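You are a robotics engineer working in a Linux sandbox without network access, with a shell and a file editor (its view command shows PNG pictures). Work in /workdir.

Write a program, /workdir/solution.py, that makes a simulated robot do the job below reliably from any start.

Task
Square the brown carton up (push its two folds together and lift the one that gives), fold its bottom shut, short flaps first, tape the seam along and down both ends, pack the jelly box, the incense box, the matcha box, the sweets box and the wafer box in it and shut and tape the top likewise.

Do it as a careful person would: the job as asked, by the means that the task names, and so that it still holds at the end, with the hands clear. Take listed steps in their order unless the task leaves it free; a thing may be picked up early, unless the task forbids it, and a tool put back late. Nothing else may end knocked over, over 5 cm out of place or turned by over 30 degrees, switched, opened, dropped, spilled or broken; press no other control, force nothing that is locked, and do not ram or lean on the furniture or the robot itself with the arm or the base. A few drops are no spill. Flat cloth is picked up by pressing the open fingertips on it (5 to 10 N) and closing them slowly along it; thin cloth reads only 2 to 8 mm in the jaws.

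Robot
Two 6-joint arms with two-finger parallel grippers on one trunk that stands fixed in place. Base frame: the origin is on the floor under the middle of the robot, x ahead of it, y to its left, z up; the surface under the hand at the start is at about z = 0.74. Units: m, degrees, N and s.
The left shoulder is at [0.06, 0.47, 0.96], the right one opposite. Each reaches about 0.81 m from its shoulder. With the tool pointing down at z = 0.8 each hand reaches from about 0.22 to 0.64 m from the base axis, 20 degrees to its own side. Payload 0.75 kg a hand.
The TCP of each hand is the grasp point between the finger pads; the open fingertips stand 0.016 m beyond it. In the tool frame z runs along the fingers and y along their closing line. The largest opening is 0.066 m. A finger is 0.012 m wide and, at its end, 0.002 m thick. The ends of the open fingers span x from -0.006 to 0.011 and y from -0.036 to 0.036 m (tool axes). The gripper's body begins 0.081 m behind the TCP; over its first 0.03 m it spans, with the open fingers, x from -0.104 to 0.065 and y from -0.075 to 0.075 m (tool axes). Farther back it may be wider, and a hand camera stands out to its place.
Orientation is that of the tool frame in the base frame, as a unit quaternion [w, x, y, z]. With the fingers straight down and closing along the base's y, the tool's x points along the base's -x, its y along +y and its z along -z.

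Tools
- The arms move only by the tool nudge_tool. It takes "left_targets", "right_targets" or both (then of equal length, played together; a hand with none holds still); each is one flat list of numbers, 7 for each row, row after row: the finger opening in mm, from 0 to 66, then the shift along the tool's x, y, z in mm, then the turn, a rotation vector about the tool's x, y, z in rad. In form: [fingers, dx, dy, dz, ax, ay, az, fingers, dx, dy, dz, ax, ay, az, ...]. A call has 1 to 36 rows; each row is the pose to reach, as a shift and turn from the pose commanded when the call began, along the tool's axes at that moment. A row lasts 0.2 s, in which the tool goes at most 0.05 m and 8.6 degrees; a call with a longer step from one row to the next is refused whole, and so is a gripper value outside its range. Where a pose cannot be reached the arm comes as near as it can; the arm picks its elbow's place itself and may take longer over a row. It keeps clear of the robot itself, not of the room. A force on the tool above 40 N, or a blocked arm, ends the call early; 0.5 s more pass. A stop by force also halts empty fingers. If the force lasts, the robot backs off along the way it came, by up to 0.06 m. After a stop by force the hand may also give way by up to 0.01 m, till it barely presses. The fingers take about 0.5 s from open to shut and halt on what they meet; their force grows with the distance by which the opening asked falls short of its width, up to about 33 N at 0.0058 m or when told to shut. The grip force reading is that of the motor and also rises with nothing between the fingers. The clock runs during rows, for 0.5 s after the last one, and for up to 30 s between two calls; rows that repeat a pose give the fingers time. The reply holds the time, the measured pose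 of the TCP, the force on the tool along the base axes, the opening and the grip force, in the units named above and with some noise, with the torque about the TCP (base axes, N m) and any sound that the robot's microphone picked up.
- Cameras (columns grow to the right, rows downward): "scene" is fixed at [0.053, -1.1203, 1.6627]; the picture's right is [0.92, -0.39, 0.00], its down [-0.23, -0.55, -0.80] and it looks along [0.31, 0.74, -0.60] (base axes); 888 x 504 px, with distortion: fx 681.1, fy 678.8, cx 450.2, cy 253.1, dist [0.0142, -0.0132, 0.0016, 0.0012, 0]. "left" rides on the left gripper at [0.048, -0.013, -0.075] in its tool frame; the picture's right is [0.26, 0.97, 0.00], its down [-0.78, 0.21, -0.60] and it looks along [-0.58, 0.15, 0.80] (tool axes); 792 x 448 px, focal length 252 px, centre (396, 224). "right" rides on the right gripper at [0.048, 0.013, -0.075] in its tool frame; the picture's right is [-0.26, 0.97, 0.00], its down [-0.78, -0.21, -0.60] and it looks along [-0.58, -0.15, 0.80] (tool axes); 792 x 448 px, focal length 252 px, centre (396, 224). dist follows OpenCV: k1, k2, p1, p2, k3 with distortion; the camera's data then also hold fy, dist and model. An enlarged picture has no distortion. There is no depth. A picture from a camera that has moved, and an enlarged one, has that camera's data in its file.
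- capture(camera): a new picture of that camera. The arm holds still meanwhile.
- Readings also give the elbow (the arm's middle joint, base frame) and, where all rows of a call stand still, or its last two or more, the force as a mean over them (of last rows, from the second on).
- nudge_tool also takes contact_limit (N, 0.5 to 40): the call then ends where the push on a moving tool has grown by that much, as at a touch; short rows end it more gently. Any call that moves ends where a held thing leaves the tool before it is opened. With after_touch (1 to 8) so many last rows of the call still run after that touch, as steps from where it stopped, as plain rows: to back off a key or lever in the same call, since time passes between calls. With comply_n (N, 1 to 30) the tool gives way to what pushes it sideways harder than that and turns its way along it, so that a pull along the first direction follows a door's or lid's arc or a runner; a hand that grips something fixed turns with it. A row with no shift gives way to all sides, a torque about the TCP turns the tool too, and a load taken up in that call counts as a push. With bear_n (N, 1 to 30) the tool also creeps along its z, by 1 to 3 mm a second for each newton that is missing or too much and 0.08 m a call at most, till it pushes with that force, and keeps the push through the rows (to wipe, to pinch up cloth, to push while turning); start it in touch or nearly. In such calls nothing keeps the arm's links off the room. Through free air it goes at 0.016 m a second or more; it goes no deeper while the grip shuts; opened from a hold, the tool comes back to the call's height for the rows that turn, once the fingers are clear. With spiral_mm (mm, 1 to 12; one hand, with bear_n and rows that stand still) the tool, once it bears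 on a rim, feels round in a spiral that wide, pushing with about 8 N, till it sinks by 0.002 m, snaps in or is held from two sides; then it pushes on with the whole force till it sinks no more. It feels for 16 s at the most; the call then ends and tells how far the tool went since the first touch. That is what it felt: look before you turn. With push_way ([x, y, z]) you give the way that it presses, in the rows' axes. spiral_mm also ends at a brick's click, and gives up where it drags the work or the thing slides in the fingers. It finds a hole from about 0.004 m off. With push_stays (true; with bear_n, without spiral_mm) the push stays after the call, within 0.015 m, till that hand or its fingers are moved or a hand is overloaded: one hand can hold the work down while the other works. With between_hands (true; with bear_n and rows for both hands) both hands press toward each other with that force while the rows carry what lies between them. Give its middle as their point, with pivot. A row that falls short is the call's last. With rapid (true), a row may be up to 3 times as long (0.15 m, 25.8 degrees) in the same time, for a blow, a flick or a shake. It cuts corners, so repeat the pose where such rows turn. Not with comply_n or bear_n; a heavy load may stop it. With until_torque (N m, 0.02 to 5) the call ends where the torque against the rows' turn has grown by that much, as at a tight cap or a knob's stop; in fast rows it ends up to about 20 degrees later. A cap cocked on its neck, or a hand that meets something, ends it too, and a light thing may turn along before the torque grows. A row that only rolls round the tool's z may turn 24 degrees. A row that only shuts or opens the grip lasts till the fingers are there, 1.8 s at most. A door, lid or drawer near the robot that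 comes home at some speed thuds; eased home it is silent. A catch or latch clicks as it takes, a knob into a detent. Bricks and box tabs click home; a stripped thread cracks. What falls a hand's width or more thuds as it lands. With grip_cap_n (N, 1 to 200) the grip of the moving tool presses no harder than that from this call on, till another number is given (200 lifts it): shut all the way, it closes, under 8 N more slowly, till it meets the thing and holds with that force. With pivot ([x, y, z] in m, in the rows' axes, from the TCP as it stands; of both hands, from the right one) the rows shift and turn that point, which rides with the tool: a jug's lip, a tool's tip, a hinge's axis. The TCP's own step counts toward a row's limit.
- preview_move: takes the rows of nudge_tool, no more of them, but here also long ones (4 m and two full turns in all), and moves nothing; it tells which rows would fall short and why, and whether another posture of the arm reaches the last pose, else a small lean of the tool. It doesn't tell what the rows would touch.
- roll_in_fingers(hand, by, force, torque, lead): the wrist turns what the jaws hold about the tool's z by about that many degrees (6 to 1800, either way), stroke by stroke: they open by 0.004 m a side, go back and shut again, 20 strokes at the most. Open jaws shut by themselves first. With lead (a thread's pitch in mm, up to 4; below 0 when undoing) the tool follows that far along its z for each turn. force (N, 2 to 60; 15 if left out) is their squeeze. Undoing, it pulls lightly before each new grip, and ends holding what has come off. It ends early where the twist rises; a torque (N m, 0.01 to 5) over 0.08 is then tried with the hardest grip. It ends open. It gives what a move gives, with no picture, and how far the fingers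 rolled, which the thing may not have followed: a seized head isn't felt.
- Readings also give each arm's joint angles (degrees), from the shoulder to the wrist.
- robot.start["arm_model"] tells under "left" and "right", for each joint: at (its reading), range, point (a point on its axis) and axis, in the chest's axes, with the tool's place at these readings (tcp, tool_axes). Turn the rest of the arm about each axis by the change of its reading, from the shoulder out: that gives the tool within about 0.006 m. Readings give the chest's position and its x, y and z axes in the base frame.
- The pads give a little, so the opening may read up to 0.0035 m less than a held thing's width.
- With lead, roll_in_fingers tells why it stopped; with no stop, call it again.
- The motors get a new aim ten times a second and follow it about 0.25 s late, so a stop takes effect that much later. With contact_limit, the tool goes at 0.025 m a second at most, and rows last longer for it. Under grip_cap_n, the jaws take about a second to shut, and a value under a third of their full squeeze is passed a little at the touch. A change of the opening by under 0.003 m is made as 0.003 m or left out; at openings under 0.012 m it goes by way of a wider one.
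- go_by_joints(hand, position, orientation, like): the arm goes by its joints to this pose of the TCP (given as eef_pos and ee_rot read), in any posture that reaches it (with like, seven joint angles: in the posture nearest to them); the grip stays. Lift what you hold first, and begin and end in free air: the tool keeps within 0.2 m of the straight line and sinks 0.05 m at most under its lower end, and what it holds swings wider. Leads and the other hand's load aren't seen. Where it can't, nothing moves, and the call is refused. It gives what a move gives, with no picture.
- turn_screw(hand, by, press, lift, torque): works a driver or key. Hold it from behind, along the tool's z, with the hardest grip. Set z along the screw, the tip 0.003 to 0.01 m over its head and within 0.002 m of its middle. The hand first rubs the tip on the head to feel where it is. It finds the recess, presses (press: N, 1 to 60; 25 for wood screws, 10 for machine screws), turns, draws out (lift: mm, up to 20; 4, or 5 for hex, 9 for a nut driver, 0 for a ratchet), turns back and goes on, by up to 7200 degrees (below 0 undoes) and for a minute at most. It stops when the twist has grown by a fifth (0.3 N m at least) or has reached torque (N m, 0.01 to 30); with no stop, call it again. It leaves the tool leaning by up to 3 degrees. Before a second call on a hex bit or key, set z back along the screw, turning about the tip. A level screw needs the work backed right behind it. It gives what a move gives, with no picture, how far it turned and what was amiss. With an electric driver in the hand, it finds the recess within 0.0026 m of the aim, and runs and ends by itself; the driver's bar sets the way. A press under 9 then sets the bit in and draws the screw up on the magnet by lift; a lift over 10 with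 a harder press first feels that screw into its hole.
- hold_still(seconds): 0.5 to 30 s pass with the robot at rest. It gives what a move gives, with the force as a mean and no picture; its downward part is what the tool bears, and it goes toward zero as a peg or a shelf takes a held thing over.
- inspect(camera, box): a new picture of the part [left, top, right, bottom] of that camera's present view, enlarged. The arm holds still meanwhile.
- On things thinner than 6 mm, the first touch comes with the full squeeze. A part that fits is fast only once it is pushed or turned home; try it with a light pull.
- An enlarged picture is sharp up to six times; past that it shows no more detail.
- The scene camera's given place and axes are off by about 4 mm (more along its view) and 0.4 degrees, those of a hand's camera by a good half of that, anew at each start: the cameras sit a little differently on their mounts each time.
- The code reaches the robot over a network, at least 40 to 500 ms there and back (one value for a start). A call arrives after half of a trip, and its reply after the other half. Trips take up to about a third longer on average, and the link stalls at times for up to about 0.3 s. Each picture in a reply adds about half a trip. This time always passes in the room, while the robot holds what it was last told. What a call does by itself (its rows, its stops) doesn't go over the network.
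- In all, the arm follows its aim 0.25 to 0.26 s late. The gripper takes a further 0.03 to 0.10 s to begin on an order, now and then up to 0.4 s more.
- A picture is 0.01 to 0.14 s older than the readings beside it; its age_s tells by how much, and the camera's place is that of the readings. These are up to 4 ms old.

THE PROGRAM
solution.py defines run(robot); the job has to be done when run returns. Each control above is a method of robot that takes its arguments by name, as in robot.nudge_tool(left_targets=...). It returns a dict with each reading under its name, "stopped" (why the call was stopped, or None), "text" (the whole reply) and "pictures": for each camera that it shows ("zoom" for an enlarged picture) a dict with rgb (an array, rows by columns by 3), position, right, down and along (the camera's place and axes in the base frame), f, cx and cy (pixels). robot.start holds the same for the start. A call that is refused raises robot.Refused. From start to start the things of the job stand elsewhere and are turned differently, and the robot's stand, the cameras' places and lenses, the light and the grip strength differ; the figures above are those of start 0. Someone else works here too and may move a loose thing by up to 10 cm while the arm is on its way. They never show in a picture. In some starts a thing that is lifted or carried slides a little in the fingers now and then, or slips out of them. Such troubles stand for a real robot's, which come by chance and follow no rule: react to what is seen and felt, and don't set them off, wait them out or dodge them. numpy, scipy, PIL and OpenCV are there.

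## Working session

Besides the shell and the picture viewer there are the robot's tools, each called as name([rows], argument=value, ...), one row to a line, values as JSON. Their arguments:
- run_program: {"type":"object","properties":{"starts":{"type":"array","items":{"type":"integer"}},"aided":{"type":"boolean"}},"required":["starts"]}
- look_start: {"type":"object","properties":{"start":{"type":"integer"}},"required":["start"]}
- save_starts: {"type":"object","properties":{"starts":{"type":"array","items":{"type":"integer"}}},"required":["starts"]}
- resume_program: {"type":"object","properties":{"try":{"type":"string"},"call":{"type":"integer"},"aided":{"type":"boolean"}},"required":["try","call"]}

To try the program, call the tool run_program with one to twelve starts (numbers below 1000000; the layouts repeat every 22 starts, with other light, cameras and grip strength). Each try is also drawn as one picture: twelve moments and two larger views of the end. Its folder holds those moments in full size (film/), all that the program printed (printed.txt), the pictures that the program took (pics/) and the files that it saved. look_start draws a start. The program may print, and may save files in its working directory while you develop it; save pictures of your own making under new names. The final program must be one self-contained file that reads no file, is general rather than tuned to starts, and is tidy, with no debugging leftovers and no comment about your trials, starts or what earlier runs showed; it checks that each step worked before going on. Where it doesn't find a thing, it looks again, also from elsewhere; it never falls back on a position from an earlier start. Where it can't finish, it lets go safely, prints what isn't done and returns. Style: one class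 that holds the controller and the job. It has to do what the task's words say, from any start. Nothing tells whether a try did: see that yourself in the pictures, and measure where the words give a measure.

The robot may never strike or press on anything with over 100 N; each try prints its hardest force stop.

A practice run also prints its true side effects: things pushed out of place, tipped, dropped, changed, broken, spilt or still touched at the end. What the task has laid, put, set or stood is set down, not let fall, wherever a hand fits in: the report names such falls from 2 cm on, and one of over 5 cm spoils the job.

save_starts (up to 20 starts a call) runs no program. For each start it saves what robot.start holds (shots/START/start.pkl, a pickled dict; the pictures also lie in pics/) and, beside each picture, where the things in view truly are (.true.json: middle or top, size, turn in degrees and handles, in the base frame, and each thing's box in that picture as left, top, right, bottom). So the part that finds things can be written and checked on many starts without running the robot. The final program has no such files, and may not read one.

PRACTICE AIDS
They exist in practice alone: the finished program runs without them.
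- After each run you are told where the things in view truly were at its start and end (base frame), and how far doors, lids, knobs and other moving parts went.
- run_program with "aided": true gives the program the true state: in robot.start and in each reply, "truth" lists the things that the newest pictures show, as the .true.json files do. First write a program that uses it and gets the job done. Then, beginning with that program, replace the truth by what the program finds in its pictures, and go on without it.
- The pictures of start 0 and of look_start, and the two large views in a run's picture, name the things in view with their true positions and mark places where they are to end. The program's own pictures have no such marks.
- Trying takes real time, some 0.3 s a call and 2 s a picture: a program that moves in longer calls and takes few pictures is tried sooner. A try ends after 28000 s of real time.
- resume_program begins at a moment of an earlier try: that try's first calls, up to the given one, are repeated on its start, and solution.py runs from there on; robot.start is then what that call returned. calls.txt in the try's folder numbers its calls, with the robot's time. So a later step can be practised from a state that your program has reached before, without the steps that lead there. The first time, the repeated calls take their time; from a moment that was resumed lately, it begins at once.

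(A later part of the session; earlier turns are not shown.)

```bash
cd /workdir && cat src/e_boxes.py
```

```text
    # ------------------------------------------------------------ the boxes on the table

    def note_box(self, name, size, values, base=TABLE, under=None):
        """Note a box that lies on the table, in the carton, or on the box named under."""
        self.boxes[name] = SimpleNamespace(size=size, values=values, base=base, under=under,
                                           frame=level(*values, base + size[2] / 2))
        self.things[name] = [part(self.boxes[name].frame, size)]

    def is_covered(self, name):
        return any(box.under == name and other in self.things for other, box in self.boxes.items())

    def box_rests(self, name, guess, reach, base):
        """Where to search for a box: around the guess, and on the boxes that it may have fallen on."""
        yield guess, reach, base, None
        for other, box in self.boxes.items():
            if (name in self.boxes and other != name and box.base == base == TABLE
                    and norm((box.values - guess)[:2]) < norm(reach[:2])):
                yield vec(*box.values[:2], guess[2]), (0.036, 0.036, reach[2]), base + box.size[2], other

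    def spot_box(self, name, views, guess, reach, base=TABLE, sizes=None):
        """Note where the views show a box, any side up, and tell whether they do."""
        length, width, height = BOXES[name]
        known, dim = self.boxes.get(name), base > TABLE
        sides = [(size, False) for size in sizes or (BOXES[name], (length, height, width))]
        sides += [(BOXES[name], True)] * bool(known and (BOXES[name], False) in sides)
        others, options = self.obstacles(name, 'room'), []
        for (place, within, bottom, under), (size, plain) in itertools.product(
                self.box_rests(name, guess, reach, base), sides):
            model = functools.partial(lying_box, name, size, base=bottom, plain=plain)
            found = locate(model, place, within, views, others)
            likely = (size, under) == ((known.size, known.under) if known else (BOXES[name], None))
            foreseen = reach[0] < 0.05 and likely
            least = 1.15 if (under or plain) and not foreseen else 0.6 if dim else 0.72
            if (distance(outline_points(model(found.values), 3), others) > -0.008
                    and (not under or self.is_over(found.values, under))
                    and found.tried > (18 if foreseen or dim else 25)
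                    and found.score > (0.14 if foreseen or dim else 0.3)
                    and found.share > (0.3 if foreseen else 0.55)
                    and found.score + found.share > least):
                options.append((found.share + found.score + 0.15 * likely,
                                size, found.values, bottom, under))
                if found.share > 0.8 and found.score > 0.5:
                    break
        if options:
            self.note_box(name, *max(options, key=lambda option: option[0])[1:])
        return bool(options)

    def is_over(self, values, name):
        box = self.boxes[name]
        return distance(vec(*values[:2], box.frame[2, 3])[None], [part(box.frame, box.size)]) < 0.01

    def box_views(self, missing):
        """Pictures of where the missing boxes last were and next to that, then of all the table."""
        for aside in (0, 0, -0.07, 0.07):
            places = [self.boxes[name].frame[:3, 3] for name in missing if name in self.boxes]
            if places:
                target = np.mean(places, axis=0) + aside * Y
                hand = 'left' if target[1] > -0.1 else 'right'
                self.go_home(OTHER[hand])
                yield self.look(hand, target, bearing(target - SHOULDER[hand]), 72, 0.38, 0.8, 0)
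        yield from self.overviews(*(vec(x, y, TABLE) for x, y in (
            (0.45, 0.08), (0.55, -0.1), (0.33, 0.1), (0.55, 0.2))))

    def find_boxes(self):
        """Search the table afresh for all boxes that are not in the carton."""
        missing = [name for name in BOXES if not self.is_inside(name)]
        self.go_home(*HANDS)
        for name in missing:
            self.things.pop(name, None)
        for view in self.box_views(missing):
            for name in tuple(missing):
                if self.spot_box(name, [view], vec(0.48, 0, 0), (0.28, 0.42, 90)):
                    missing.remove(name)
            for name in tuple(filter(self.is_covered, missing)):
                self.note_box(name, self.boxes[name].size, self.boxes[name].values)
                missing.remove(name)
            if not missing:
                return
        raise RuntimeError(f'the {missing[0]} box was not found')

    def review_boxes(self, hand, name):
        """Look at a box and its neighbours from close by, and tell whether it is still there.

        If it does not show, it is searched for, and what that search finds is then believed.
        """
        view, place = self.picture(hand), self.boxes[name].values
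        for other, box in list(self.boxes.items()):
            if (other != name and other in self.things and box.base == TABLE and not self.is_covered(other)
                    and norm((box.values - place)[:2]) < 0.13):
                self.spot_box(other, [view], box.values, (0.012, 0.012, 0), sizes=[box.size])
        if (self.spot_box(name, [view], place, (0.036, 0.036, 30))
                or name in self.searched and norm((self.searched[name] - place)[:2]) < 0.007):
            return True
        self.find_boxes()
        self.searched[name] = self.boxes[name].values
        return False

    @staticmethod
    def box_grips():
        """Tool poses that take a box by its long sides, in its frame, the plainest first."""
        leans = sorted(itertools.product((0, 12, -12, 24, -24, 35, 45), (0, 5, -5)),
                       key=lambda lean: abs(lean[0]) + 6 * abs(lean[1]))
        return [tips_at(0.002 * Z, about_z(turn) @ spin(roll * X) @ leaning(X, tilt), 0.012)
                for tilt, roll in leans for turn in (0, 180)]

    @staticmethod
    def box_way(tool):
        """The way to a tool pose at a box, from where the camera sees it well."""
        return [shifted(tool, 0.09 * unit(0.5 * Z - tool[:3, 2])), tool]

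    def jaws_for(self, name):
        return min(self.boxes[name].size[1] + (0.012 if self.cramped else 0.016), WIDE)

    def lying_at(self, name, values):
        """A box's frame if it lay on the table at x, y, yaw, or without these as it lies."""
        box = self.boxes[name]
        return box.frame if values is None else level(*values, TABLE + box.size[2] / 2)

    def can_hold(self, hand, name, grip, values=None):
        """Whether the hand can come to a box, where it lies or at x, y, yaw, and lift it.

        Where it is cramped, the fingers' sloping backs may nudge a neighbour.
        """
        tool = self.lying_at(name, values) @ grip
        return not self.is_covered(name) and self.is_open(
            hand, self.box_way(tool) + [shifted(tool, 0.07 * Z)],
            self.jaws_for(name) - 0.012 * self.cramped, (name,))

    def room_at(self, name, values):
        """How far a box would lie from the other things at x, y, yaw."""
        shape = lying_box(name, self.boxes[name].size, values)
        return distance(outline_points(shape, 5), self.obstacles(name))

    def is_vacant(self, name, values):
        return self.room_at(name, values) > 0.01

    def plan_shift(self, name, hands, places):
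        """A hand, a grip and one of the places, so that the box can be carried there."""
        for hand in hands:
            held = list(itertools.islice((grip for grip in self.box_grips()
                                          if self.can_hold(hand, name, grip)), 8))
            for grip, place, turn in itertools.product(held, places, (0, 180)):
                if self.can_hold(hand, name, grip, place + (0, 0, turn)):
                    return functools.partial(self.shift_box, name, hand, grip, place + (0, 0, turn))
        return None

    def plan_direct(self, name):
        return self.is_vacant(name, SLOTS[name]) and self.plan_shift(name, ['left'], [SLOTS[name]])

    def plan_relay(self, name):
        """Carry a box to a free place at which the left hand takes it from straight above."""
        place = self.boxes[name].values
        if place[1] < 0.12 and (not self.is_vacant(name, SLOTS[name]) or self.plan_direct(name)):
            return None
        stops = [vec(x, y, yaw) for x, y in ((0.35, 0.02), (0.39, 0.03), (0.32, -0.01), (0.33, 0.06),
                                             (0.42, 0.06), (0.38, 0.09), (0.46, 0.09))
                 for yaw in (-50, 55, 0, 90, 25, -25)]
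        return self.plan_shift(name, HANDS, [
            stop for stop in stops if self.is_vacant(name, stop)
            and any(self.can_hold('left', name, grip, stop) for grip in self.box_grips()[:2])])

    def drag_ways(self, name, pull):
        """An opening, and ways on which the upright hand presses on a box and draws it along."""
        box = self.boxes[name]
        across = box.frame[:3, 1]
        tips = box.frame[:3, 3] + Z * (box.size[2] / 2 - 0.005) - across * 0.006 * (across @ unit(pull))
        tools = [tips_at(tips, leaning(side * across, 0), 0.016) for side in (1, -1)]
        return 0.036, [[shifted(tool, by) for by in (0.065 * Z, 0.02 * Z, 0 * Z, pull, pull + 0.065 * Z)]
                       for tool in tools]

    def rake_ways(self, hand, name, tilt, pull):
        """An opening, and ways on which the upper finger presses on a box and draws it along."""
        box = self.boxes[name]
        out = unit((box.frame[:3, 3] - SHOULDER[hand]) * (1, 1, 0))
        opening = min((box.size[2] - 0.011) / sin(tilt), 0.05)
        shares = np.abs(out @ box.frame[:3, :2]) + 1e-6
        edge = (np.divide(box.size[:2], 2) / shares).min() + 0.006 * shares.min() / shares.max()
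        tip = (box.frame[:3, 3] + Z * (box.size[2] / 2 - 0.005)
               + out * min(opening * cos(tilt) - 0.004 - edge, 0.006))
        middle = tip - (out * cos(tilt) + Z * sin(tilt)) * opening / 2
        rotations = [axes(out * sin(tilt) - Z * cos(tilt), side * cross(Z, out)) for side in (1, -1)]
        tools = [tips_at(middle - 0.003 * turn[:, 0], turn, 0.016) for turn in rotations]
        return opening, [[shifted(tool, by) for by in (0.065 * Z - 0.05 * out, 0.02 * Z - 0.008 * out,
                                                       0 * Z, pull, pull + 0.065 * Z - 0.02 * out)]
                         for tool in tools]

    def can_take(self, name, values=None):
        return any(self.can_hold(hand, name, grip, values) for hand in HANDS for grip in self.box_grips())

    def plan_rake(self, name):
        """Draw a box that cannot be gripped where it lies to a better place."""
        def remoteness(values):
            return min(norm((values + 0.07 * end * heading(values[2]) - SHOULDER[hand])[:2])
                       + 0.008 * SIDE[hand] for hand in HANDS for end in (1, -1))

        def is_clear(pull):
            goal = place + pull
            return (goal[0] > min(place[0] - 0.005, 0.33) and goal[1] < max(place[1] + 0.005, 0.2)
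                    and remoteness(goal) < max(remoteness(place), 0.5) + 0.01
                    and self.room_at(name, goal) > 0.012
                    and all(self.room_at(name, place + pull * done) > least for done in np.arange(1, 8) / 8))

        place = self.boxes[name].values
        if self.is_covered(name) or self.can_take(name):
            return None
        least, options = min(self.room_at(name, place) - 0.004, 0.008), []
        for hand, length, aside in itertools.product(HANDS, (0.025, 0.04, 0.07, 0.1, 0.13, 0.16),
                                                     range(-180, 180, 12)):
            pull = length * heading(bearing(SHOULDER[hand] - place) + aside)
            if norm((SHOULDER[hand] - place)[:2]) < 0.75 and is_clear(pull):
                options.append((max(remoteness(place + pull), 0.5) + length * (0.8 - 0.5 * cos(aside)),
                                hand, pull))
        options.sort(key=lambda option: option[0])
        for _, hand, pull in itertools.chain(
                (option for option in options[:40] if self.can_take(name, place + 0.85 * option[2])),
                (option for option in options if remoteness(place + option[2]) < remoteness(place) - 0.02)):
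            inward = unit(pull) @ heading(bearing(SHOULDER[hand] - place)) > -0.11
            for opening, ways in [self.drag_ways(name, pull)] + [
                    self.rake_ways(hand, name, tilt, pull) for tilt in (30, 38, 45, 52) if inward]:
                for way in ways:
                    if self.is_open(hand, way, opening, [name]):
                        return functools.partial(self.rake_box, name, hand, way, opening)
        return None

    def is_unmoved(self, hand, name):
        """Look at a box, and tell whether it lies where it was thought to."""
        before = self.boxes[name].frame
        self.look(hand, before[:3, 3], bearing(before[:3, 3] - SHOULDER[hand]), 50, 0.25, 0.6)
        return self.review_boxes(hand, name) and steps(before, self.boxes[name].frame, 0.007, 6) == 1

    def rake_box(self, name, hand, way, opening):
        self.go_home(OTHER[hand])
        if self.is_unmoved(hand, name):
            self.enter({hand: way}, opening)
            self.move(hand, way[1])
            self.move(hand, *way[2:4], speed=0.04)
            self.note_box(name, self.boxes[name].size,
                          self.boxes[name].values + 0.9 * (way[3] - way[2])[:3, 3])
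            self.move(hand, way[4])
            self.is_unmoved(hand, name)

    def take_box(self, hand, name, grip):
        """Grip a box unless it has moved. A steep hand looks at it on the way down."""
        self.go_home(OTHER[hand])
        steep, planned = grip[2, 2] < -cos(30), self.boxes[name].frame
        if not steep and not self.is_unmoved(hand, name):
            return False
        way = self.box_way(self.boxes[name].frame @ grip)
        self.enter({hand: way + [shifted(way[-1], 0.07 * Z)]}, self.jaws_for(name))
        for station in (1, 3):
            if steep and not (self.review_boxes(hand, name)
                              and steps(planned, self.boxes[name].frame, 0.012, 9) == 1):
                return False
            self.move(hand, between(*self.box_way(self.boxes[name].frame @ grip), 4)[station],
                      speed=0.08, hold=1)
        self.hold_box(hand, name)
        return True

    def hold_box(self, hand, name):
        """Shut the fingers on a box. Their opening tells for sure which of its sides is up."""
        box = self.boxes[name]
        length, width, height = box.size
        if -0.005 < self.grip(hand, 0, grip_cap_n=8) - height < 0.003:
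            self.note_box(name, (length, height, width), box.values, box.base, box.under)
        self.check_hold(hand, name)
        del self.things[name]
        self.arms[hand].load = [part(inverse(self.aim(hand)) @ self.boxes[name].frame, self.boxes[name].size)]
        self.arms[hand].origin = self.aim(hand)

    def check_hold(self, hand, name):
        if not -0.008 < self.read_opening(hand) - self.boxes[name].size[1] < 0.008:
            raise RuntimeError(f'the {name} box is not in the fingers')

    def leave_box(self, hand, name, place):
        self.arms[hand].load = []
        self.note_box(name, self.boxes[name].size, place)
        self.grip(hand, self.jaws_for(name), grip_cap_n=200)
        self.move(hand, self.box_way(self.aim(hand))[0])
        if self.aim(hand)[2, 2] < -cos(30):
            self.review_boxes(hand, name)
        else:
            self.is_unmoved(hand, name)

    def shift_box(self, name, hand, grip, place):
        if self.take_box(hand, name, grip):
            tool = self.lying_at(name, place) @ inverse(self.arms[hand].load[0].pose)
            self.shift(hand, 0.07 * Z, speed=0.1)
            self.enter({hand: [shifted(tool, 0.07 * Z), tool, self.box_way(tool)[0]]})
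            self.check_hold(hand, name)
            self.move(hand, tool, speed=0.07, hold=1)
            self.leave_box(hand, name, place)

    def is_parked(self, name):
        miss = self.boxes[name].values - SLOTS[name]
        return (abs(miss[0]) < 0.007 and abs(miss[1]) < 0.02 and abs(wrap(miss[2], 180)) < 8
                and not self.boxes[name].under)

    def plan_parking(self, names, failures):
        """The plainest step that helps one of these boxes along, and has not failed too often."""
        neighbours = [other for other in self.boxes if other in self.things and other not in names
                      and not self.is_inside(other)
                      and any(norm((self.boxes[other].values - self.boxes[name].values)[:2]) < 0.12
                              for name in names)]
        planners = (self.plan_direct, self.plan_relay, self.plan_rake)
        choices = [*itertools.product([False], planners, names),
                   *itertools.product([False], [self.plan_relay], neighbours),
                   *itertools.product([True], planners, names),
                   *itertools.product([True], planners[1:], neighbours)]
        for self.cramped, planner, name in sorted(choices, key=lambda choice: failures[choice] // 3):
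            step = planner(name)
            if step:
                for cramped in (False, True):
                    failures[cramped, self.plan_direct, name] += 3 * (name in neighbours)
                failures[self.cramped, planner, name] += 1
                return step
        raise RuntimeError(f'the {names[0]} box cannot be reached')

    def park_boxes(self):
        """Set the boxes side by side, out of the carton's way and within easy reach."""
        failures = collections.Counter()
        for _ in range(30):
            names = sorted((name for name in BOXES if not (self.is_inside(name) or self.is_parked(name))),
                           key=lambda name: norm(self.boxes[name].frame[:3, 3] - SHOULDER['left']))
            if not names:
                return
            try:
                self.plan_parking(names, failures)()
            except RuntimeError as trouble:
                self.recover(trouble)
                self.find_boxes()
        raise RuntimeError('the boxes could not be set aside')
```

```bash
cd /workdir && grep -n "TAPE_PATH" -A22 src/a_geometry.py | head -60; cat src/z_job.py; cat lab.py | head -150
```

```text
370:TAPE_PATH = {
371-    'approach': ((150, 35, 75), (135, -50, 85)),
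372-    'start': ((125, -50, 85), (87, -50, 85), (87, -30, 85)),
373-    'first end': ((87, -5, 85), (90, 5, 85), (98, 13, 85), (100, 23, 83), (92, 16, 81), (88, 2, 79),
374-                  (30, -2, 72)),
375-    'seam': ((-40, -8, 50), (-95, -14, 24), (-110, -18, 20), (-130, -16, 18), (-146, -10, 18),
376-             (-162, -3, 18)),
377-    'second end': ((-112, -3, 18), (-103, -5, 18), (-102, -40, 23)),
378-    'leave': ((-145, -43, 24), (-180, -45, 35), (-180, 50, 45), (-100, 125, 45))}
379-
380-
381-def lying_gun(values):
382-    return placed(level(*values, TABLE + GUN_HEIGHT), GUN)
383-
384-
385-def standing_gun(values):
386-    """The gun on its roller and the end of its handle, as it may land from a fall."""
387-    return placed(level(*values, TABLE + 0.018) @ pose((0, 0, 0), about_y(-7.2) @ spin(90 * X)), GUN)
388-
389-
390-def held_gun(values):
391-    """The gun's frame in the tool's, for x, y, z and its pitch."""
392-    return pose(values[:3], about_y(values[3]) @ axes(X, Z))

    # ------------------------------------------------------------ the job

    def stages(self):
        return [('finding the carton', self.survey),
                ('finding the boxes and the tape gun', self.find_things),
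                ('setting the boxes aside', self.park_boxes),
                ('squaring the carton up', self.set_up_carton),
                ('folding the bottom shut', self.shut_end),
                ('taping the bottom', self.tape_end),
                ('turning the carton over', self.turn_over),
                ('packing the boxes', self.pack),
                ('folding the top shut', self.shut_end),
                ('taping the top', self.tape_end)]

    def clear_away(self):
        """Put the gun back, and take the empty hands away from the table."""
        with contextlib.suppress(RuntimeError, TimeoutError):
            self.stow_gun()
        for hand in HANDS:
            with contextlib.suppress(RuntimeError):
                if self.arms[hand].load:
                    self.let_go(hand)
                self.go_home(hand)

    def work(self):
        """Go through the stages, each at most three times, and tell what is left undone."""
        stages, failures = self.stages(), 0
        while stages and failures < 3:
            try:
                stages[0][1]()
                stages, failures = stages[1:], 0
            except RuntimeError as trouble:
                self.recover(trouble)
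                failures += 1
            except TimeoutError as trouble:
                self.recover(trouble)
                break
        self.clear_away()
        if stages:
            print('Not done:', ', '.join(title for title, _ in stages))
        else:
            print('The carton is packed and taped.')


def run(robot):
    Packer(robot).work()
"dev harness: logs calls, pictures and truth around prog.Packer"
import sys,pickle,time,glob,traceback
sys.path.insert(0,'/workdir')
from prog import *
import prog
np.set_printoptions(precision=4,suppress=True,linewidth=170)
fm=lambda v,n=0:'None' if v is None else ','.join(f'{x:.{n}f}' for x in np.ravel(v))
class Lab(Packer):
    quiet=False
    def __init__(s,robot,state=None):
        if state:
            r,t=state.split(':');s.__dict__.update(pickle.load(open(glob.glob(f'/workdir/runs/{r}{"" if "_" in r else "_*"}/st_{t}.pkl')[0],'rb')));s.robot=robot;s.sounds=[]
            s.__dict__.setdefault('seen',True);s.__dict__.setdefault('searched',{});s.__dict__.pop('gauge',0);s.__dict__.setdefault('sightings',[]);s.__dict__.setdefault('recalibrated',True)
            for b in s.boxes.values(): b.__dict__.setdefault('under',None)
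            if 'gun' not in vars(s): s.gun,s.gun_out,s.gun_home=s.gun_home,s.gun_place is not None,s.gun_place
        else:
            s.n=0;s.T={};s.now={};s.k=0;s.note(robot.start);super().__init__(robot)
    def note(s,r):
        if 'truth' in r: s.now={t['name'].replace('brown carton ',''):t for t in r['truth']};s.T.update(s.now)
        for l in r['text'].split('\n'):
            if any(k in l.lower() for k in('sound','heard','stop','short')) and not l.startswith('stops so') and not(s.quiet and set(l.replace(',','').split()[1:])=={'rip'}): print(f'   !{s.n}',l[:170])
    def call(s,control,**a):
        s.n+=1
        try: r=super().call(control,**a)
        except RuntimeError:
            if 'like' in a: print('   refused',s.n,a['hand'],fm(s.read_joints(a['hand'])),'->',fm(np.delete(a['like'],2)),'at',fm(s.reply[a['hand']+'_eef_pos'],3),'->',fm(a['position'],3))
            raise
        s.note(r)
        if 'out of reach' in r['text'] or r.get('stopped'): print('     q',*[fm(s.read_joints(h))+' F'+fm(r[h+'_ft_force']) for h in HANDS if h+'_targets' in a])
        return r
    def picture(s,camera):
        v=super().picture(camera);d={k:x for k,x in vars(v).items() if k in('name','given','pose','rgb','focal','centre','dist','joints','table')}
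        d['mask']=np.packbits(np.isnan(v.log[...,0]));d['truth']=dict(s.T);d['now']=list(s.now);d['call']=s.n;d['tag']=getattr(s,'tag','')
        pickle.dump(d,open(f'v{s.n:04d}_{camera}.pkl','wb'));return v
    def save(s,name):
        d={k:v for k,v in vars(s).items() if k!='robot'};d['reply']={k:v for k,v in s.reply.items() if k!='pictures'}
        pickle.dump(d,open(f'st_{name}.pkl','wb'));print(f'[{name} call {s.n} t={s.reply["clock"]:.0f}]')
def loadv(f):
    d=f if isinstance(f,dict) else pickle.load(open(f,'rb'));v=SimpleNamespace(**d);v.log=np.log(v.rgb.astype(np.float32)+6);v.log[np.unpackbits(v.mask)[:v.log[...,0].size].reshape(v.log.shape[:2])>0]=np.nan;v.file='' if f is d else f
    v.soft=cv2.GaussianBlur(v.log,(0,0),1.0);v.tint=v.soft@np.float32([[1,1],[-1.9,0],[0.9,-1]]);return v
def views(run,pat='*'):
    V=[loadv(f) for f in sorted(glob.glob(f'/workdir/runs/{run}{"" if "_" in run else "_*"}/v{pat}.pkl'))];t={}
    for v in V:
        if not hasattr(v,'table'):
            L=t.setdefault(v.name,[])
            if len(L)<5: L.append(commonest(table_tints(v,[])))
            v.table=np.median(L,axis=0)
    return V
def draw(v,shape,others=(),col=(0,0,255),im=None):
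    im=v.rgb.copy() if im is None else im
    for u in project(v,rims(shape)[0][seen_rims(v,shape,list(others))]):
        if np.abs(u).max()<3000: cv2.circle(im,(int(u[0]*4-2),int(u[1]*4-2)),3,col,-1,cv2.LINE_AA,2)
    return im
def sheet(ims,cols=3,w=528,crop=None):
    from PIL import Image
    ims=[i[crop[1]:crop[3],crop[0]:crop[2]] if crop else i for i in ims];h=int(w*ims[0].shape[0]/ims[0].shape[1]);ims=[cv2.resize(i,(w,h),interpolation=cv2.INTER_AREA) for i in ims];ims+=[ims[0]*0]*(-len(ims)%cols)
    Image.fromarray(np.vstack([np.hstack(ims[k:k+cols]) for k in range(0,len(ims),cols)])).save('/workdir/v/a.png')
class Fake:
    "kinematic stand-in for the robot"
    class Refused(Exception): pass
    def __init__(s,k):
        s.start=pickle.load(open(f'/workdir/shots/{k}/start.pkl','rb'));s.r={k:v for k,v in s.start.items() if k!='pictures'};s.r['text']='';s.t=0
        s.q={h:np.delete(vec(*s.r[h+'_joint angles']),2) for h in HANDS};s.mount={h:inverse(links(h,s.q[h])[2])@camera_frame(s.start['pictures'][h]) for h in HANDS}
    def out(s):
        for h in HANDS:
            q=s.q[h]+sag(h,s.q[h]);T=links(h,q)[2];s.r[h+'_joint angles']=list(np.insert(q,2,0));s.r[h+'_eef_pos']=list(T[:3,3]);s.r[h+'_ee_rot']=list(np.roll(Rotation.from_matrix(T[:3,:3]).as_quat(),1))
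        s.r['clock']=s.t;return dict(s.r)
    def go_by_joints(s,hand,position,orientation,like): q=np.delete(vec(*like),2);s.t+=1+np.abs(q-s.q[hand]).max()/45;s.q[hand]=q;return s.out()
    def hold_still(s,seconds): s.t+=seconds;return s.out()
    def nudge_tool(s,**a):
        for h in HANDS:
            if h+'_targets' in a:
                T=links(h,s.q[h])[2];rows=np.reshape(a[h+'_targets'],(-1,7))
                for r in rows: s.q[h]=min(solve(h,T@pose(r[1:4]/1000,spin(np.degrees(r[4:])))),key=lambda q:np.abs(q-s.q[h]).max())
                s.r[h+'_opening']=r[0]/1000
        s.t+=0.2*len(rows)+0.8;return s.out()
    def capture(s,camera):
        p=dict(s.start['pictures'][camera])
        if camera in HANDS: T=links(camera,s.q[camera]+sag(camera,s.q[camera]))[2]@s.mount[camera];p.update(position=T[:3,3],right=T[:3,0],down=T[:3,1],along=T[:3,2])
        return dict(pictures={camera:p},text='')
def cal(k):
    V=views(f'065_start{k}');s=Packer(Fake(k));E,flat=pickle.load(open(f'runs/065_start{k}/cal.pkl','rb'))
    for h in HANDS: s.arms[h].errors=E[h] if isinstance(E,dict) else E[HANDS.index(h)]
    for v in V[1:]: v.pose=s.true_camera(v.name,v.joints,v.given)
    return s,V,flat
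def cparts(w,fl={}):
    TH=BOARD;e=vec(cos(w),0,sin(w));c0=vec(-.11,0,TH/2);c1=vec(.11,0,TH/2);c2=c1+.15*e;c3=c0+.15*e;out={}
    for n,a,b,hh in(('front',c0,c1,.0505),('right',c1,c2,.0465),('back',c2,c3,.0505),('left',c3,c0,.0465)):
        t=unit(b-a);inn=np.cross(t,Y);m=(a+b)/2-inn*TH/2;out[n+' wall' if n!='front' else 'brown carton']=m
        for e_,sg in(('top',1),('bottom',-1)):
            k=f'{n} {e_} flap';f=fl.get(k,0);out[k]=m+vec(0,sg*hh,0)+.0382*(vec(0,sg,0)*cos(f)+inn*sin(f))
    return out
def ctrue(N,w0=90):
    "true carton from truth: root, axes, corner, middle"
    w=next((t['now'] if n!='back wall' else 180-t['now'] for n,t in N.items() if n.endswith('wall')),w0)
    P=cparts(w,{n:t['now'] for n,t in N.items() if 'flap' in n});ks=[k for k in P if k in N]
    if len(ks)<3: return None
    A=np.array([P[k] for k in ks]);B=np.array([N[k]['centre'] for k in ks]);R=Rotation.align_vectors(B-B.mean(0),A-A.mean(0))[0].as_matrix();c=B.mean(0)-R@A.mean(0)
    return c,R,w,c+R@vec(.075*cos(w),0,.075*sin(w)+BOARD/2)
def ctext(N):
    r=ctrue(N)
    if r is None: return 'unseen'
    c,R,w,m=r;up=int(np.abs(R[2]).argmax())
    return (f'root {fm(c[:2]*1000)}' if up==2 else f'mid {fm(m*1000)}')+f' yaw {bearing(R[:,0]):.1f} {"-+"[int(R[2,up]>0)]}{"uvn"[up]} tilt {np.degrees(np.arccos(abs(R[2,up]))):.0f} w {w:.0f} '+' '.join(f"{''.join(x[0] for x in n.split()[:2])}={t['now']:.0f}" for n,t in sorted(N.items()) if 'flap' in n and abs(t['now'])>2.5)
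def traced(cls,names):
    "print a line after each of these methods"
    for name,show in names.items():
        def wrapm(f,name,show):
            def g(s,*a,**k):
                try: r=f(s,*a,**k)
                except RuntimeError as e: print(f'#{s.n} {name} RAISED {e}');raise
                x=show(s,r,*a)
                if x is not None: print(f'#{s.n} {name} {x}')
                return r
            return g
        setattr(cls,name,wrapm(getattr(cls,name),name,show))
def boxerr(s,n):
    t=s.T.get(n+' box');b=s.boxes[n]
    return f"{fm((b.values[:2]-t['centre'][:2])*1000)},{wrap(b.values[2]-t['yaw'],180):.0f}"+(f" tilt{t['tilt']}" if t['tilt'] else '') if t else '?'
def gtext(g): z=g[:3,2];return f'{np.degrees(np.arctan2(z[0],-z[2])):.0f}/{np.degrees(np.arcsin(z[1])):.0f}'
traced(Lab,{'shift_box':lambda s,r,n,h,g,p:f'{n} {h[0]} {gtext(g)} off {fm((s.boxes[n].values-p)[:2]*1000)},{wrap((s.boxes[n].values-p)[2],180):.0f} err {boxerr(s,n)}',
 'rake_box':lambda s,r,n,h,w,o:f'{n} {h[0]} pull {fm((w[3]-w[2])[:2,3]*1000)} now {fm(s.boxes[n].values*(1000,1000,1))} err {boxerr(s,n)}',
 'find_boxes':lambda s,r:' '.join(f'{n[0]}:{boxerr(s,n)}' for n in BOXES if not s.is_inside(n)),
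 'see_lying':lambda s,r,*a:f'{fm(s.lying*(1000,1000,1,1))} | {ctext(s.now)}','calibrate':lambda s,r,*a:f'{fm(s.lying*(1000,1000,1,1),1)} | {ctext(s.now)}'})

def strue(N,old):
    "truth as standing values"
    r=ctrue(N,old[3])
    if r is None: return None
    c,R,w,m=r
    if abs(R[2,1])<.9: return None
    end='top' if R[2,1]>0 else 'bottom';yaw=bearing(R[:,0]);v=vec(m[0],m[1],yaw,w if end=='bottom' else 180-w,*[np.nan]*4)
    if wrap(yaw+65)**2>8100: v[2]=wrap(yaw+180)
    for n,t in N.items():
        if n.endswith(end+' flap'):
            P=cparts(w);o=R@(P[n.split()[0]+' wall' if not n.startswith('front') else 'brown carton']-vec(.075*cos(w),0,.075*sin(w)));v[4+int(round((bearing(o)-v[2]+90)/90))%4]=t['now']
    return v
def _see(s,f=Lab.see_standing):
    s.tag=dict(height=s.height,before=s.standing.copy(),others=s.obstacles('carton'));f(s);s.tag='';t=strue(s.now,s.standing)
    if t is None: print(f'#{s.n} see',fm(s.standing*SC),'|',ctext(s.now));return
    t=np.where(np.isnan(t),s.standing,t);print(f'#{s.n} true',fm(t*SC),'err',fm((s.standing-t)*SC),f'score {SCORES[-1]:.0f}','taped'*bool(s.taped),'' if abs(ctrue(s.now)[1][2,1])>.997 else ctext(s.now))
    if getattr(s,'cheat',0): s.note_standing(s.height,t-s.bias)
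SC=vec(1000,1000,1,1,1,1,1,1);Lab.see_standing=_see;Lab.bias=0
def why(s,h,way):
    "postures along a way, both branches, ignoring slack"
    P=filled(way)
    for q in s.postures(h,way[0]):
        o=[]
        for T in P:
            S=s.postures(h,T)
```

```bash
cd /workdir && sed -n 150,260p lab.py; cat solution.py
```

```text
            S=s.postures(h,T)
            if not S: o.append('OUT '+fm(T[:3,3]*1000));break
            q1=min(S,key=lambda x:np.abs(x-q).max());j=np.abs(q1-q).max();q=q1
            if any(T is W or np.allclose(T,W,atol=1e-6) for W in way): o.append(f'{slack(h,q):.0f}'+(f'({fm(q)})' if slack(h,q)<3 or abs(q[4])<5 else ''))
            if j>70: o.append('JUMP')
        print(h,*o)

def gtrue(s):
    "true gun in the right hand: H (mm), theta, a"
    g=s.now.get('red tape gun')
    if not g: return 'gun unseen'
    B=inverse(s.tool('right'));H=apply(B,vec(*g['handles'][0]));v=apply(B,vec(*g['centre']))-H
    return f"H {fm(H*1000)} th {np.degrees(np.arctan2(v[0],v[2])):.1f} a {np.degrees(np.arcsin(abs(v[1])/norm(v)))-10:.1f} o {s.read_opening('right')*1000:.1f}"
def btrue(s,n):
    t=s.now.get(n+' box')
    return f"{n} {fm(apply(inverse(s.carton),vec(*t['centre']))*1000)} yaw {wrap(t['yaw']-s.standing[2]-90,180):.0f} tilt {t['tilt']}" if t else n+' unseen'
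traced(Lab,{'see_held_gun':lambda s,r,*a:gtrue(s)+f' est {fm(s.gun_in_hand[:3,3]*1000)} {bearing(s.gun_in_hand[[2,0],0]):.1f}','has_tail':lambda s,r,h:f'{h} {r}','find_gun':lambda s,r:gerr(s),'put_gun_back':lambda s,r,*a:gerr(s),'tip_gun_over':lambda s,r,*a:f'{r} '+gerr(s),'slide_gun':lambda s,r,g:gerr(s),'reseat_box':lambda s,r,n:n,'fetch_box':lambda s,r,n,f:n,'see_packed':lambda s,r,N:'; '.join(btrue(s,k)+(' e'+boxerr(s,k))*(k==N) for k in BOXES if s.boxes[k].base>TABLE and(k==N or N=='sweets'))+' | '+ctext(s.now)[:32],
 'wedge_short_flaps':lambda s,r,*a:ctext(s.now)})
Lab.quiet=True
traced(Lab,{'roll_tape':lambda s,r,n:n+' '+''.join(x[0] for x in r)})

SCORES=[];_ms=prog.match_standing
def _m(*a):
    r=_ms(*a);SCORES.append(r[0])
    if r[0]<=90: print('   low score',round(r[0]))
    return r
prog.match_standing=_m
def gerr(s):
    g=s.T.get('red tape gun');return f"at {fm(s.gun[:2,3]*1000)},{bearing(s.gun[:,0]):.0f} true {fm(vec(*g['handles'][0])*1000)},{g['yaw']} tilt {g['tilt']}"
NAMES="cal found parked stand shut taped over packed shut2 done".split()
def _stages(s,f=Lab.stages):
    def saving(step,name):
        def g(): step();s.save(name)
        return g
    S=[(t,saving(step,n)) for (t,step),n in zip(f(s),NAMES)];return S[s.first:s.last]
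Lab.stages=_stages
def main(robot,state=None,last=None,cls=Lab,first=None,**flags):
    "run the job with the log in a file"
    out=sys.stdout;sys.stdout=open('log.txt','w',buffering=1);t0=time.process_time()
    try:
        s=cls(robot,state);s.__dict__.update(flags)
        s.first=NAMES.index(first) if first else NAMES.index(state.split(':')[1])+1 if state else 0;s.last=NAMES.index(last)+1 if last else None
        s.work()
    except Exception: traceback.print_exc(file=sys.stdout)
    finally: sys.stdout.close();sys.stdout=out
    L=open('log.txt').read().strip().split('\n');print(L[-1][:150],'| troubles',sum(l.startswith('Trouble') for l in L),f'cpu {time.process_time()-t0:.0f}')

class Step(Lab):
    "splits moves into short calls and prints the truth after each"
    on=0;chunk=3
    def tipc(s,h):
        F=level(*s.lying[:3]) if s.carton is None else s.carton
        return f"{h[0]} tip {fm(apply(inverse(F)@s.tool(h),.016*Z)*1000)} lag {fm((s.aim(h)-s.tool(h))[:3,3]@F[:3,:3]*1000)} o{s.read_opening(h)*1000:.0f}"
    def send(s,begin,rows,options):
        if not s.on: return super().send(begin,rows,options)
        n=super().send(begin,rows[:s.chunk],options);F=level(*s.lying[:3]) if s.carton is None else s.carton
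        print(f' {s.n}',*[f"{h[0]} tip {fm(apply(inverse(F)@s.tool(h),.016*Z)*1000)} F {fm(vec(*s.reply[h+'_ft_force'])@F[:3,:3])} o{s.read_opening(h)*1000:.0f}" for h in HANDS],'|',ctext(s.now));return n
def pick(robot,*states):
    "the saved state that this resumed try begins at"
    def off(st):
        r,t=st.split(':');R=pickle.load(open(glob.glob(f'/workdir/runs/{r}{"" if "_" in r else "_*"}/st_{t}.pkl')[0],'rb'))['reply']
        return sum(np.abs(vec(*R[h+'_joint angles'])-robot.start[h+'_joint angles']).sum() for h in HANDS)
    return min(states,key=off)
def adopt(s,robot):
    "take over the arms' state at a resumed call that has no saved state"
    s.reply=robot.start;s.note(robot.start)
    for h in HANDS: s.lose_track(h);s.arms[h].opening=s.read_opening(h)

def picview(f,s=None,posture=ASIDE):
    "a view from a plain run's picture (hand's own mask only; arms at posture for the scene)"
    import json;from PIL import Image
    d=json.load(open(f[:-4]+'.json'));name=f[:-4].split('_')[-1]
    v=SimpleNamespace(name=name,given=camera_frame(d),pose=camera_frame(d),rgb=np.array(Image.open(f).convert('RGB')),focal=vec(d['f'],d.get('fy',d['f'])),centre=vec(d['cx'],d['cy']),dist=d.get('dist'))
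    s=s or Packer(Fake(0))
    if name in HANDS:
        tool=v.given@inverse(s.arms[name].mount);Q=solve(name,tool);v.joints=min(Q,key=lambda q:-slack(name,q)) if Q else None
        hulls=[apply(tool,h) for h in hand_hulls(name,WIDE)]
    else: hulls=[h for hand in HANDS for h in s.hulls(hand,posture,WIDE)]
    develop(v,hulls);return v
def picsheet(run,nums,cols=3,w=600):
    from PIL import Image
    ims=[]
    for n in nums:
        f=glob.glob(f'/workdir/runs/{run}/pics/{n:03d}_*.png')[0];im=cv2.resize(np.array(Image.open(f).convert('RGB')),(792,448));cv2.putText(im,f.split('/')[-1][:-4],(5,440),0,1,(255,255,0),2);ims.append(im)
    sheet(ims,cols=cols,w=w)
import sys;sys.path.insert(0,'/workdir')
from lab import *
def show(s): return ' | '.join(f"{n[0]} true {fm(vec(*t['centre'])*1000)} y{t['yaw']:.0f} t{t['tilt']} est {fm(s.boxes[n].frame[:3,3]*1000)} y{s.boxes[n].values[2]:.0f} {s.boxes[n].under or ''}{' side'*(s.boxes[n].size!=BOXES[n])}" for n in BOXES for t in [s.T[n+' box']] if not s.is_inside(n) and (t['tilt']>3 or t['centre'][2]>.762 or not s.is_parked(n)))
class L(Lab):
    def drop(s,n):
        R=s.R;d=vec(R.choice((-1,1))*R.uniform(.03,.06),R.uniform(-.03,.005),0);yaw=R.choice((0,0,12,-35))
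        print('== drop',n,fm(d*1000),yaw)
        s.shift('left',.05*Z,speed=.1);T=shifted(s.aim('left'),d);T[:3,:3]=about_z(yaw)@T[:3,:3];s.move('left',T,hold=1)
        s.arms['left'].load=[];s.grip('left',WIDE,grip_cap_n=200);s.shift('left',.05*Z)
    def drops(s):
        s.R=np.random.default_rng(int(abs(s.robot.start['left_joint angles'][0]*10)+abs(s.robot.start['right_joint angles'][0]*1000)))
        s.victim=['jelly','matcha','incense'][s.R.integers(3)]
        for k in range(2):
            n=['jelly','matcha','incense'][s.R.integers(3)]
            try:
                g=s.packing_grip(n)
                if g is None or not s.take_box('left',n,g): continue
                s.drop(n)
            except RuntimeError as e: s.recover(e)
            try: s.find_boxes()
            except RuntimeError as e: print('NOT FOUND',e)
            print('  ',show(s));s.save(f'drop{k}')
            s.park_boxes();print('== restored',s.n,show(s))
    def pack_box(s,name,grip):
        if name!=s.victim: return super().pack_box(name,grip)
        if s.take_box('left',name,grip):
            s.victim=None;s.drop(name);raise RuntimeError('test drop')
    def fetch_box(s,n,f): print('  ',show(s));return super().fetch_box(n,f)
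    def stages(s): S=super().stages();return S[:3]+[('drops',s.drops)]+S[3:]
def run(robot):
    main(robot,cls=L)
```

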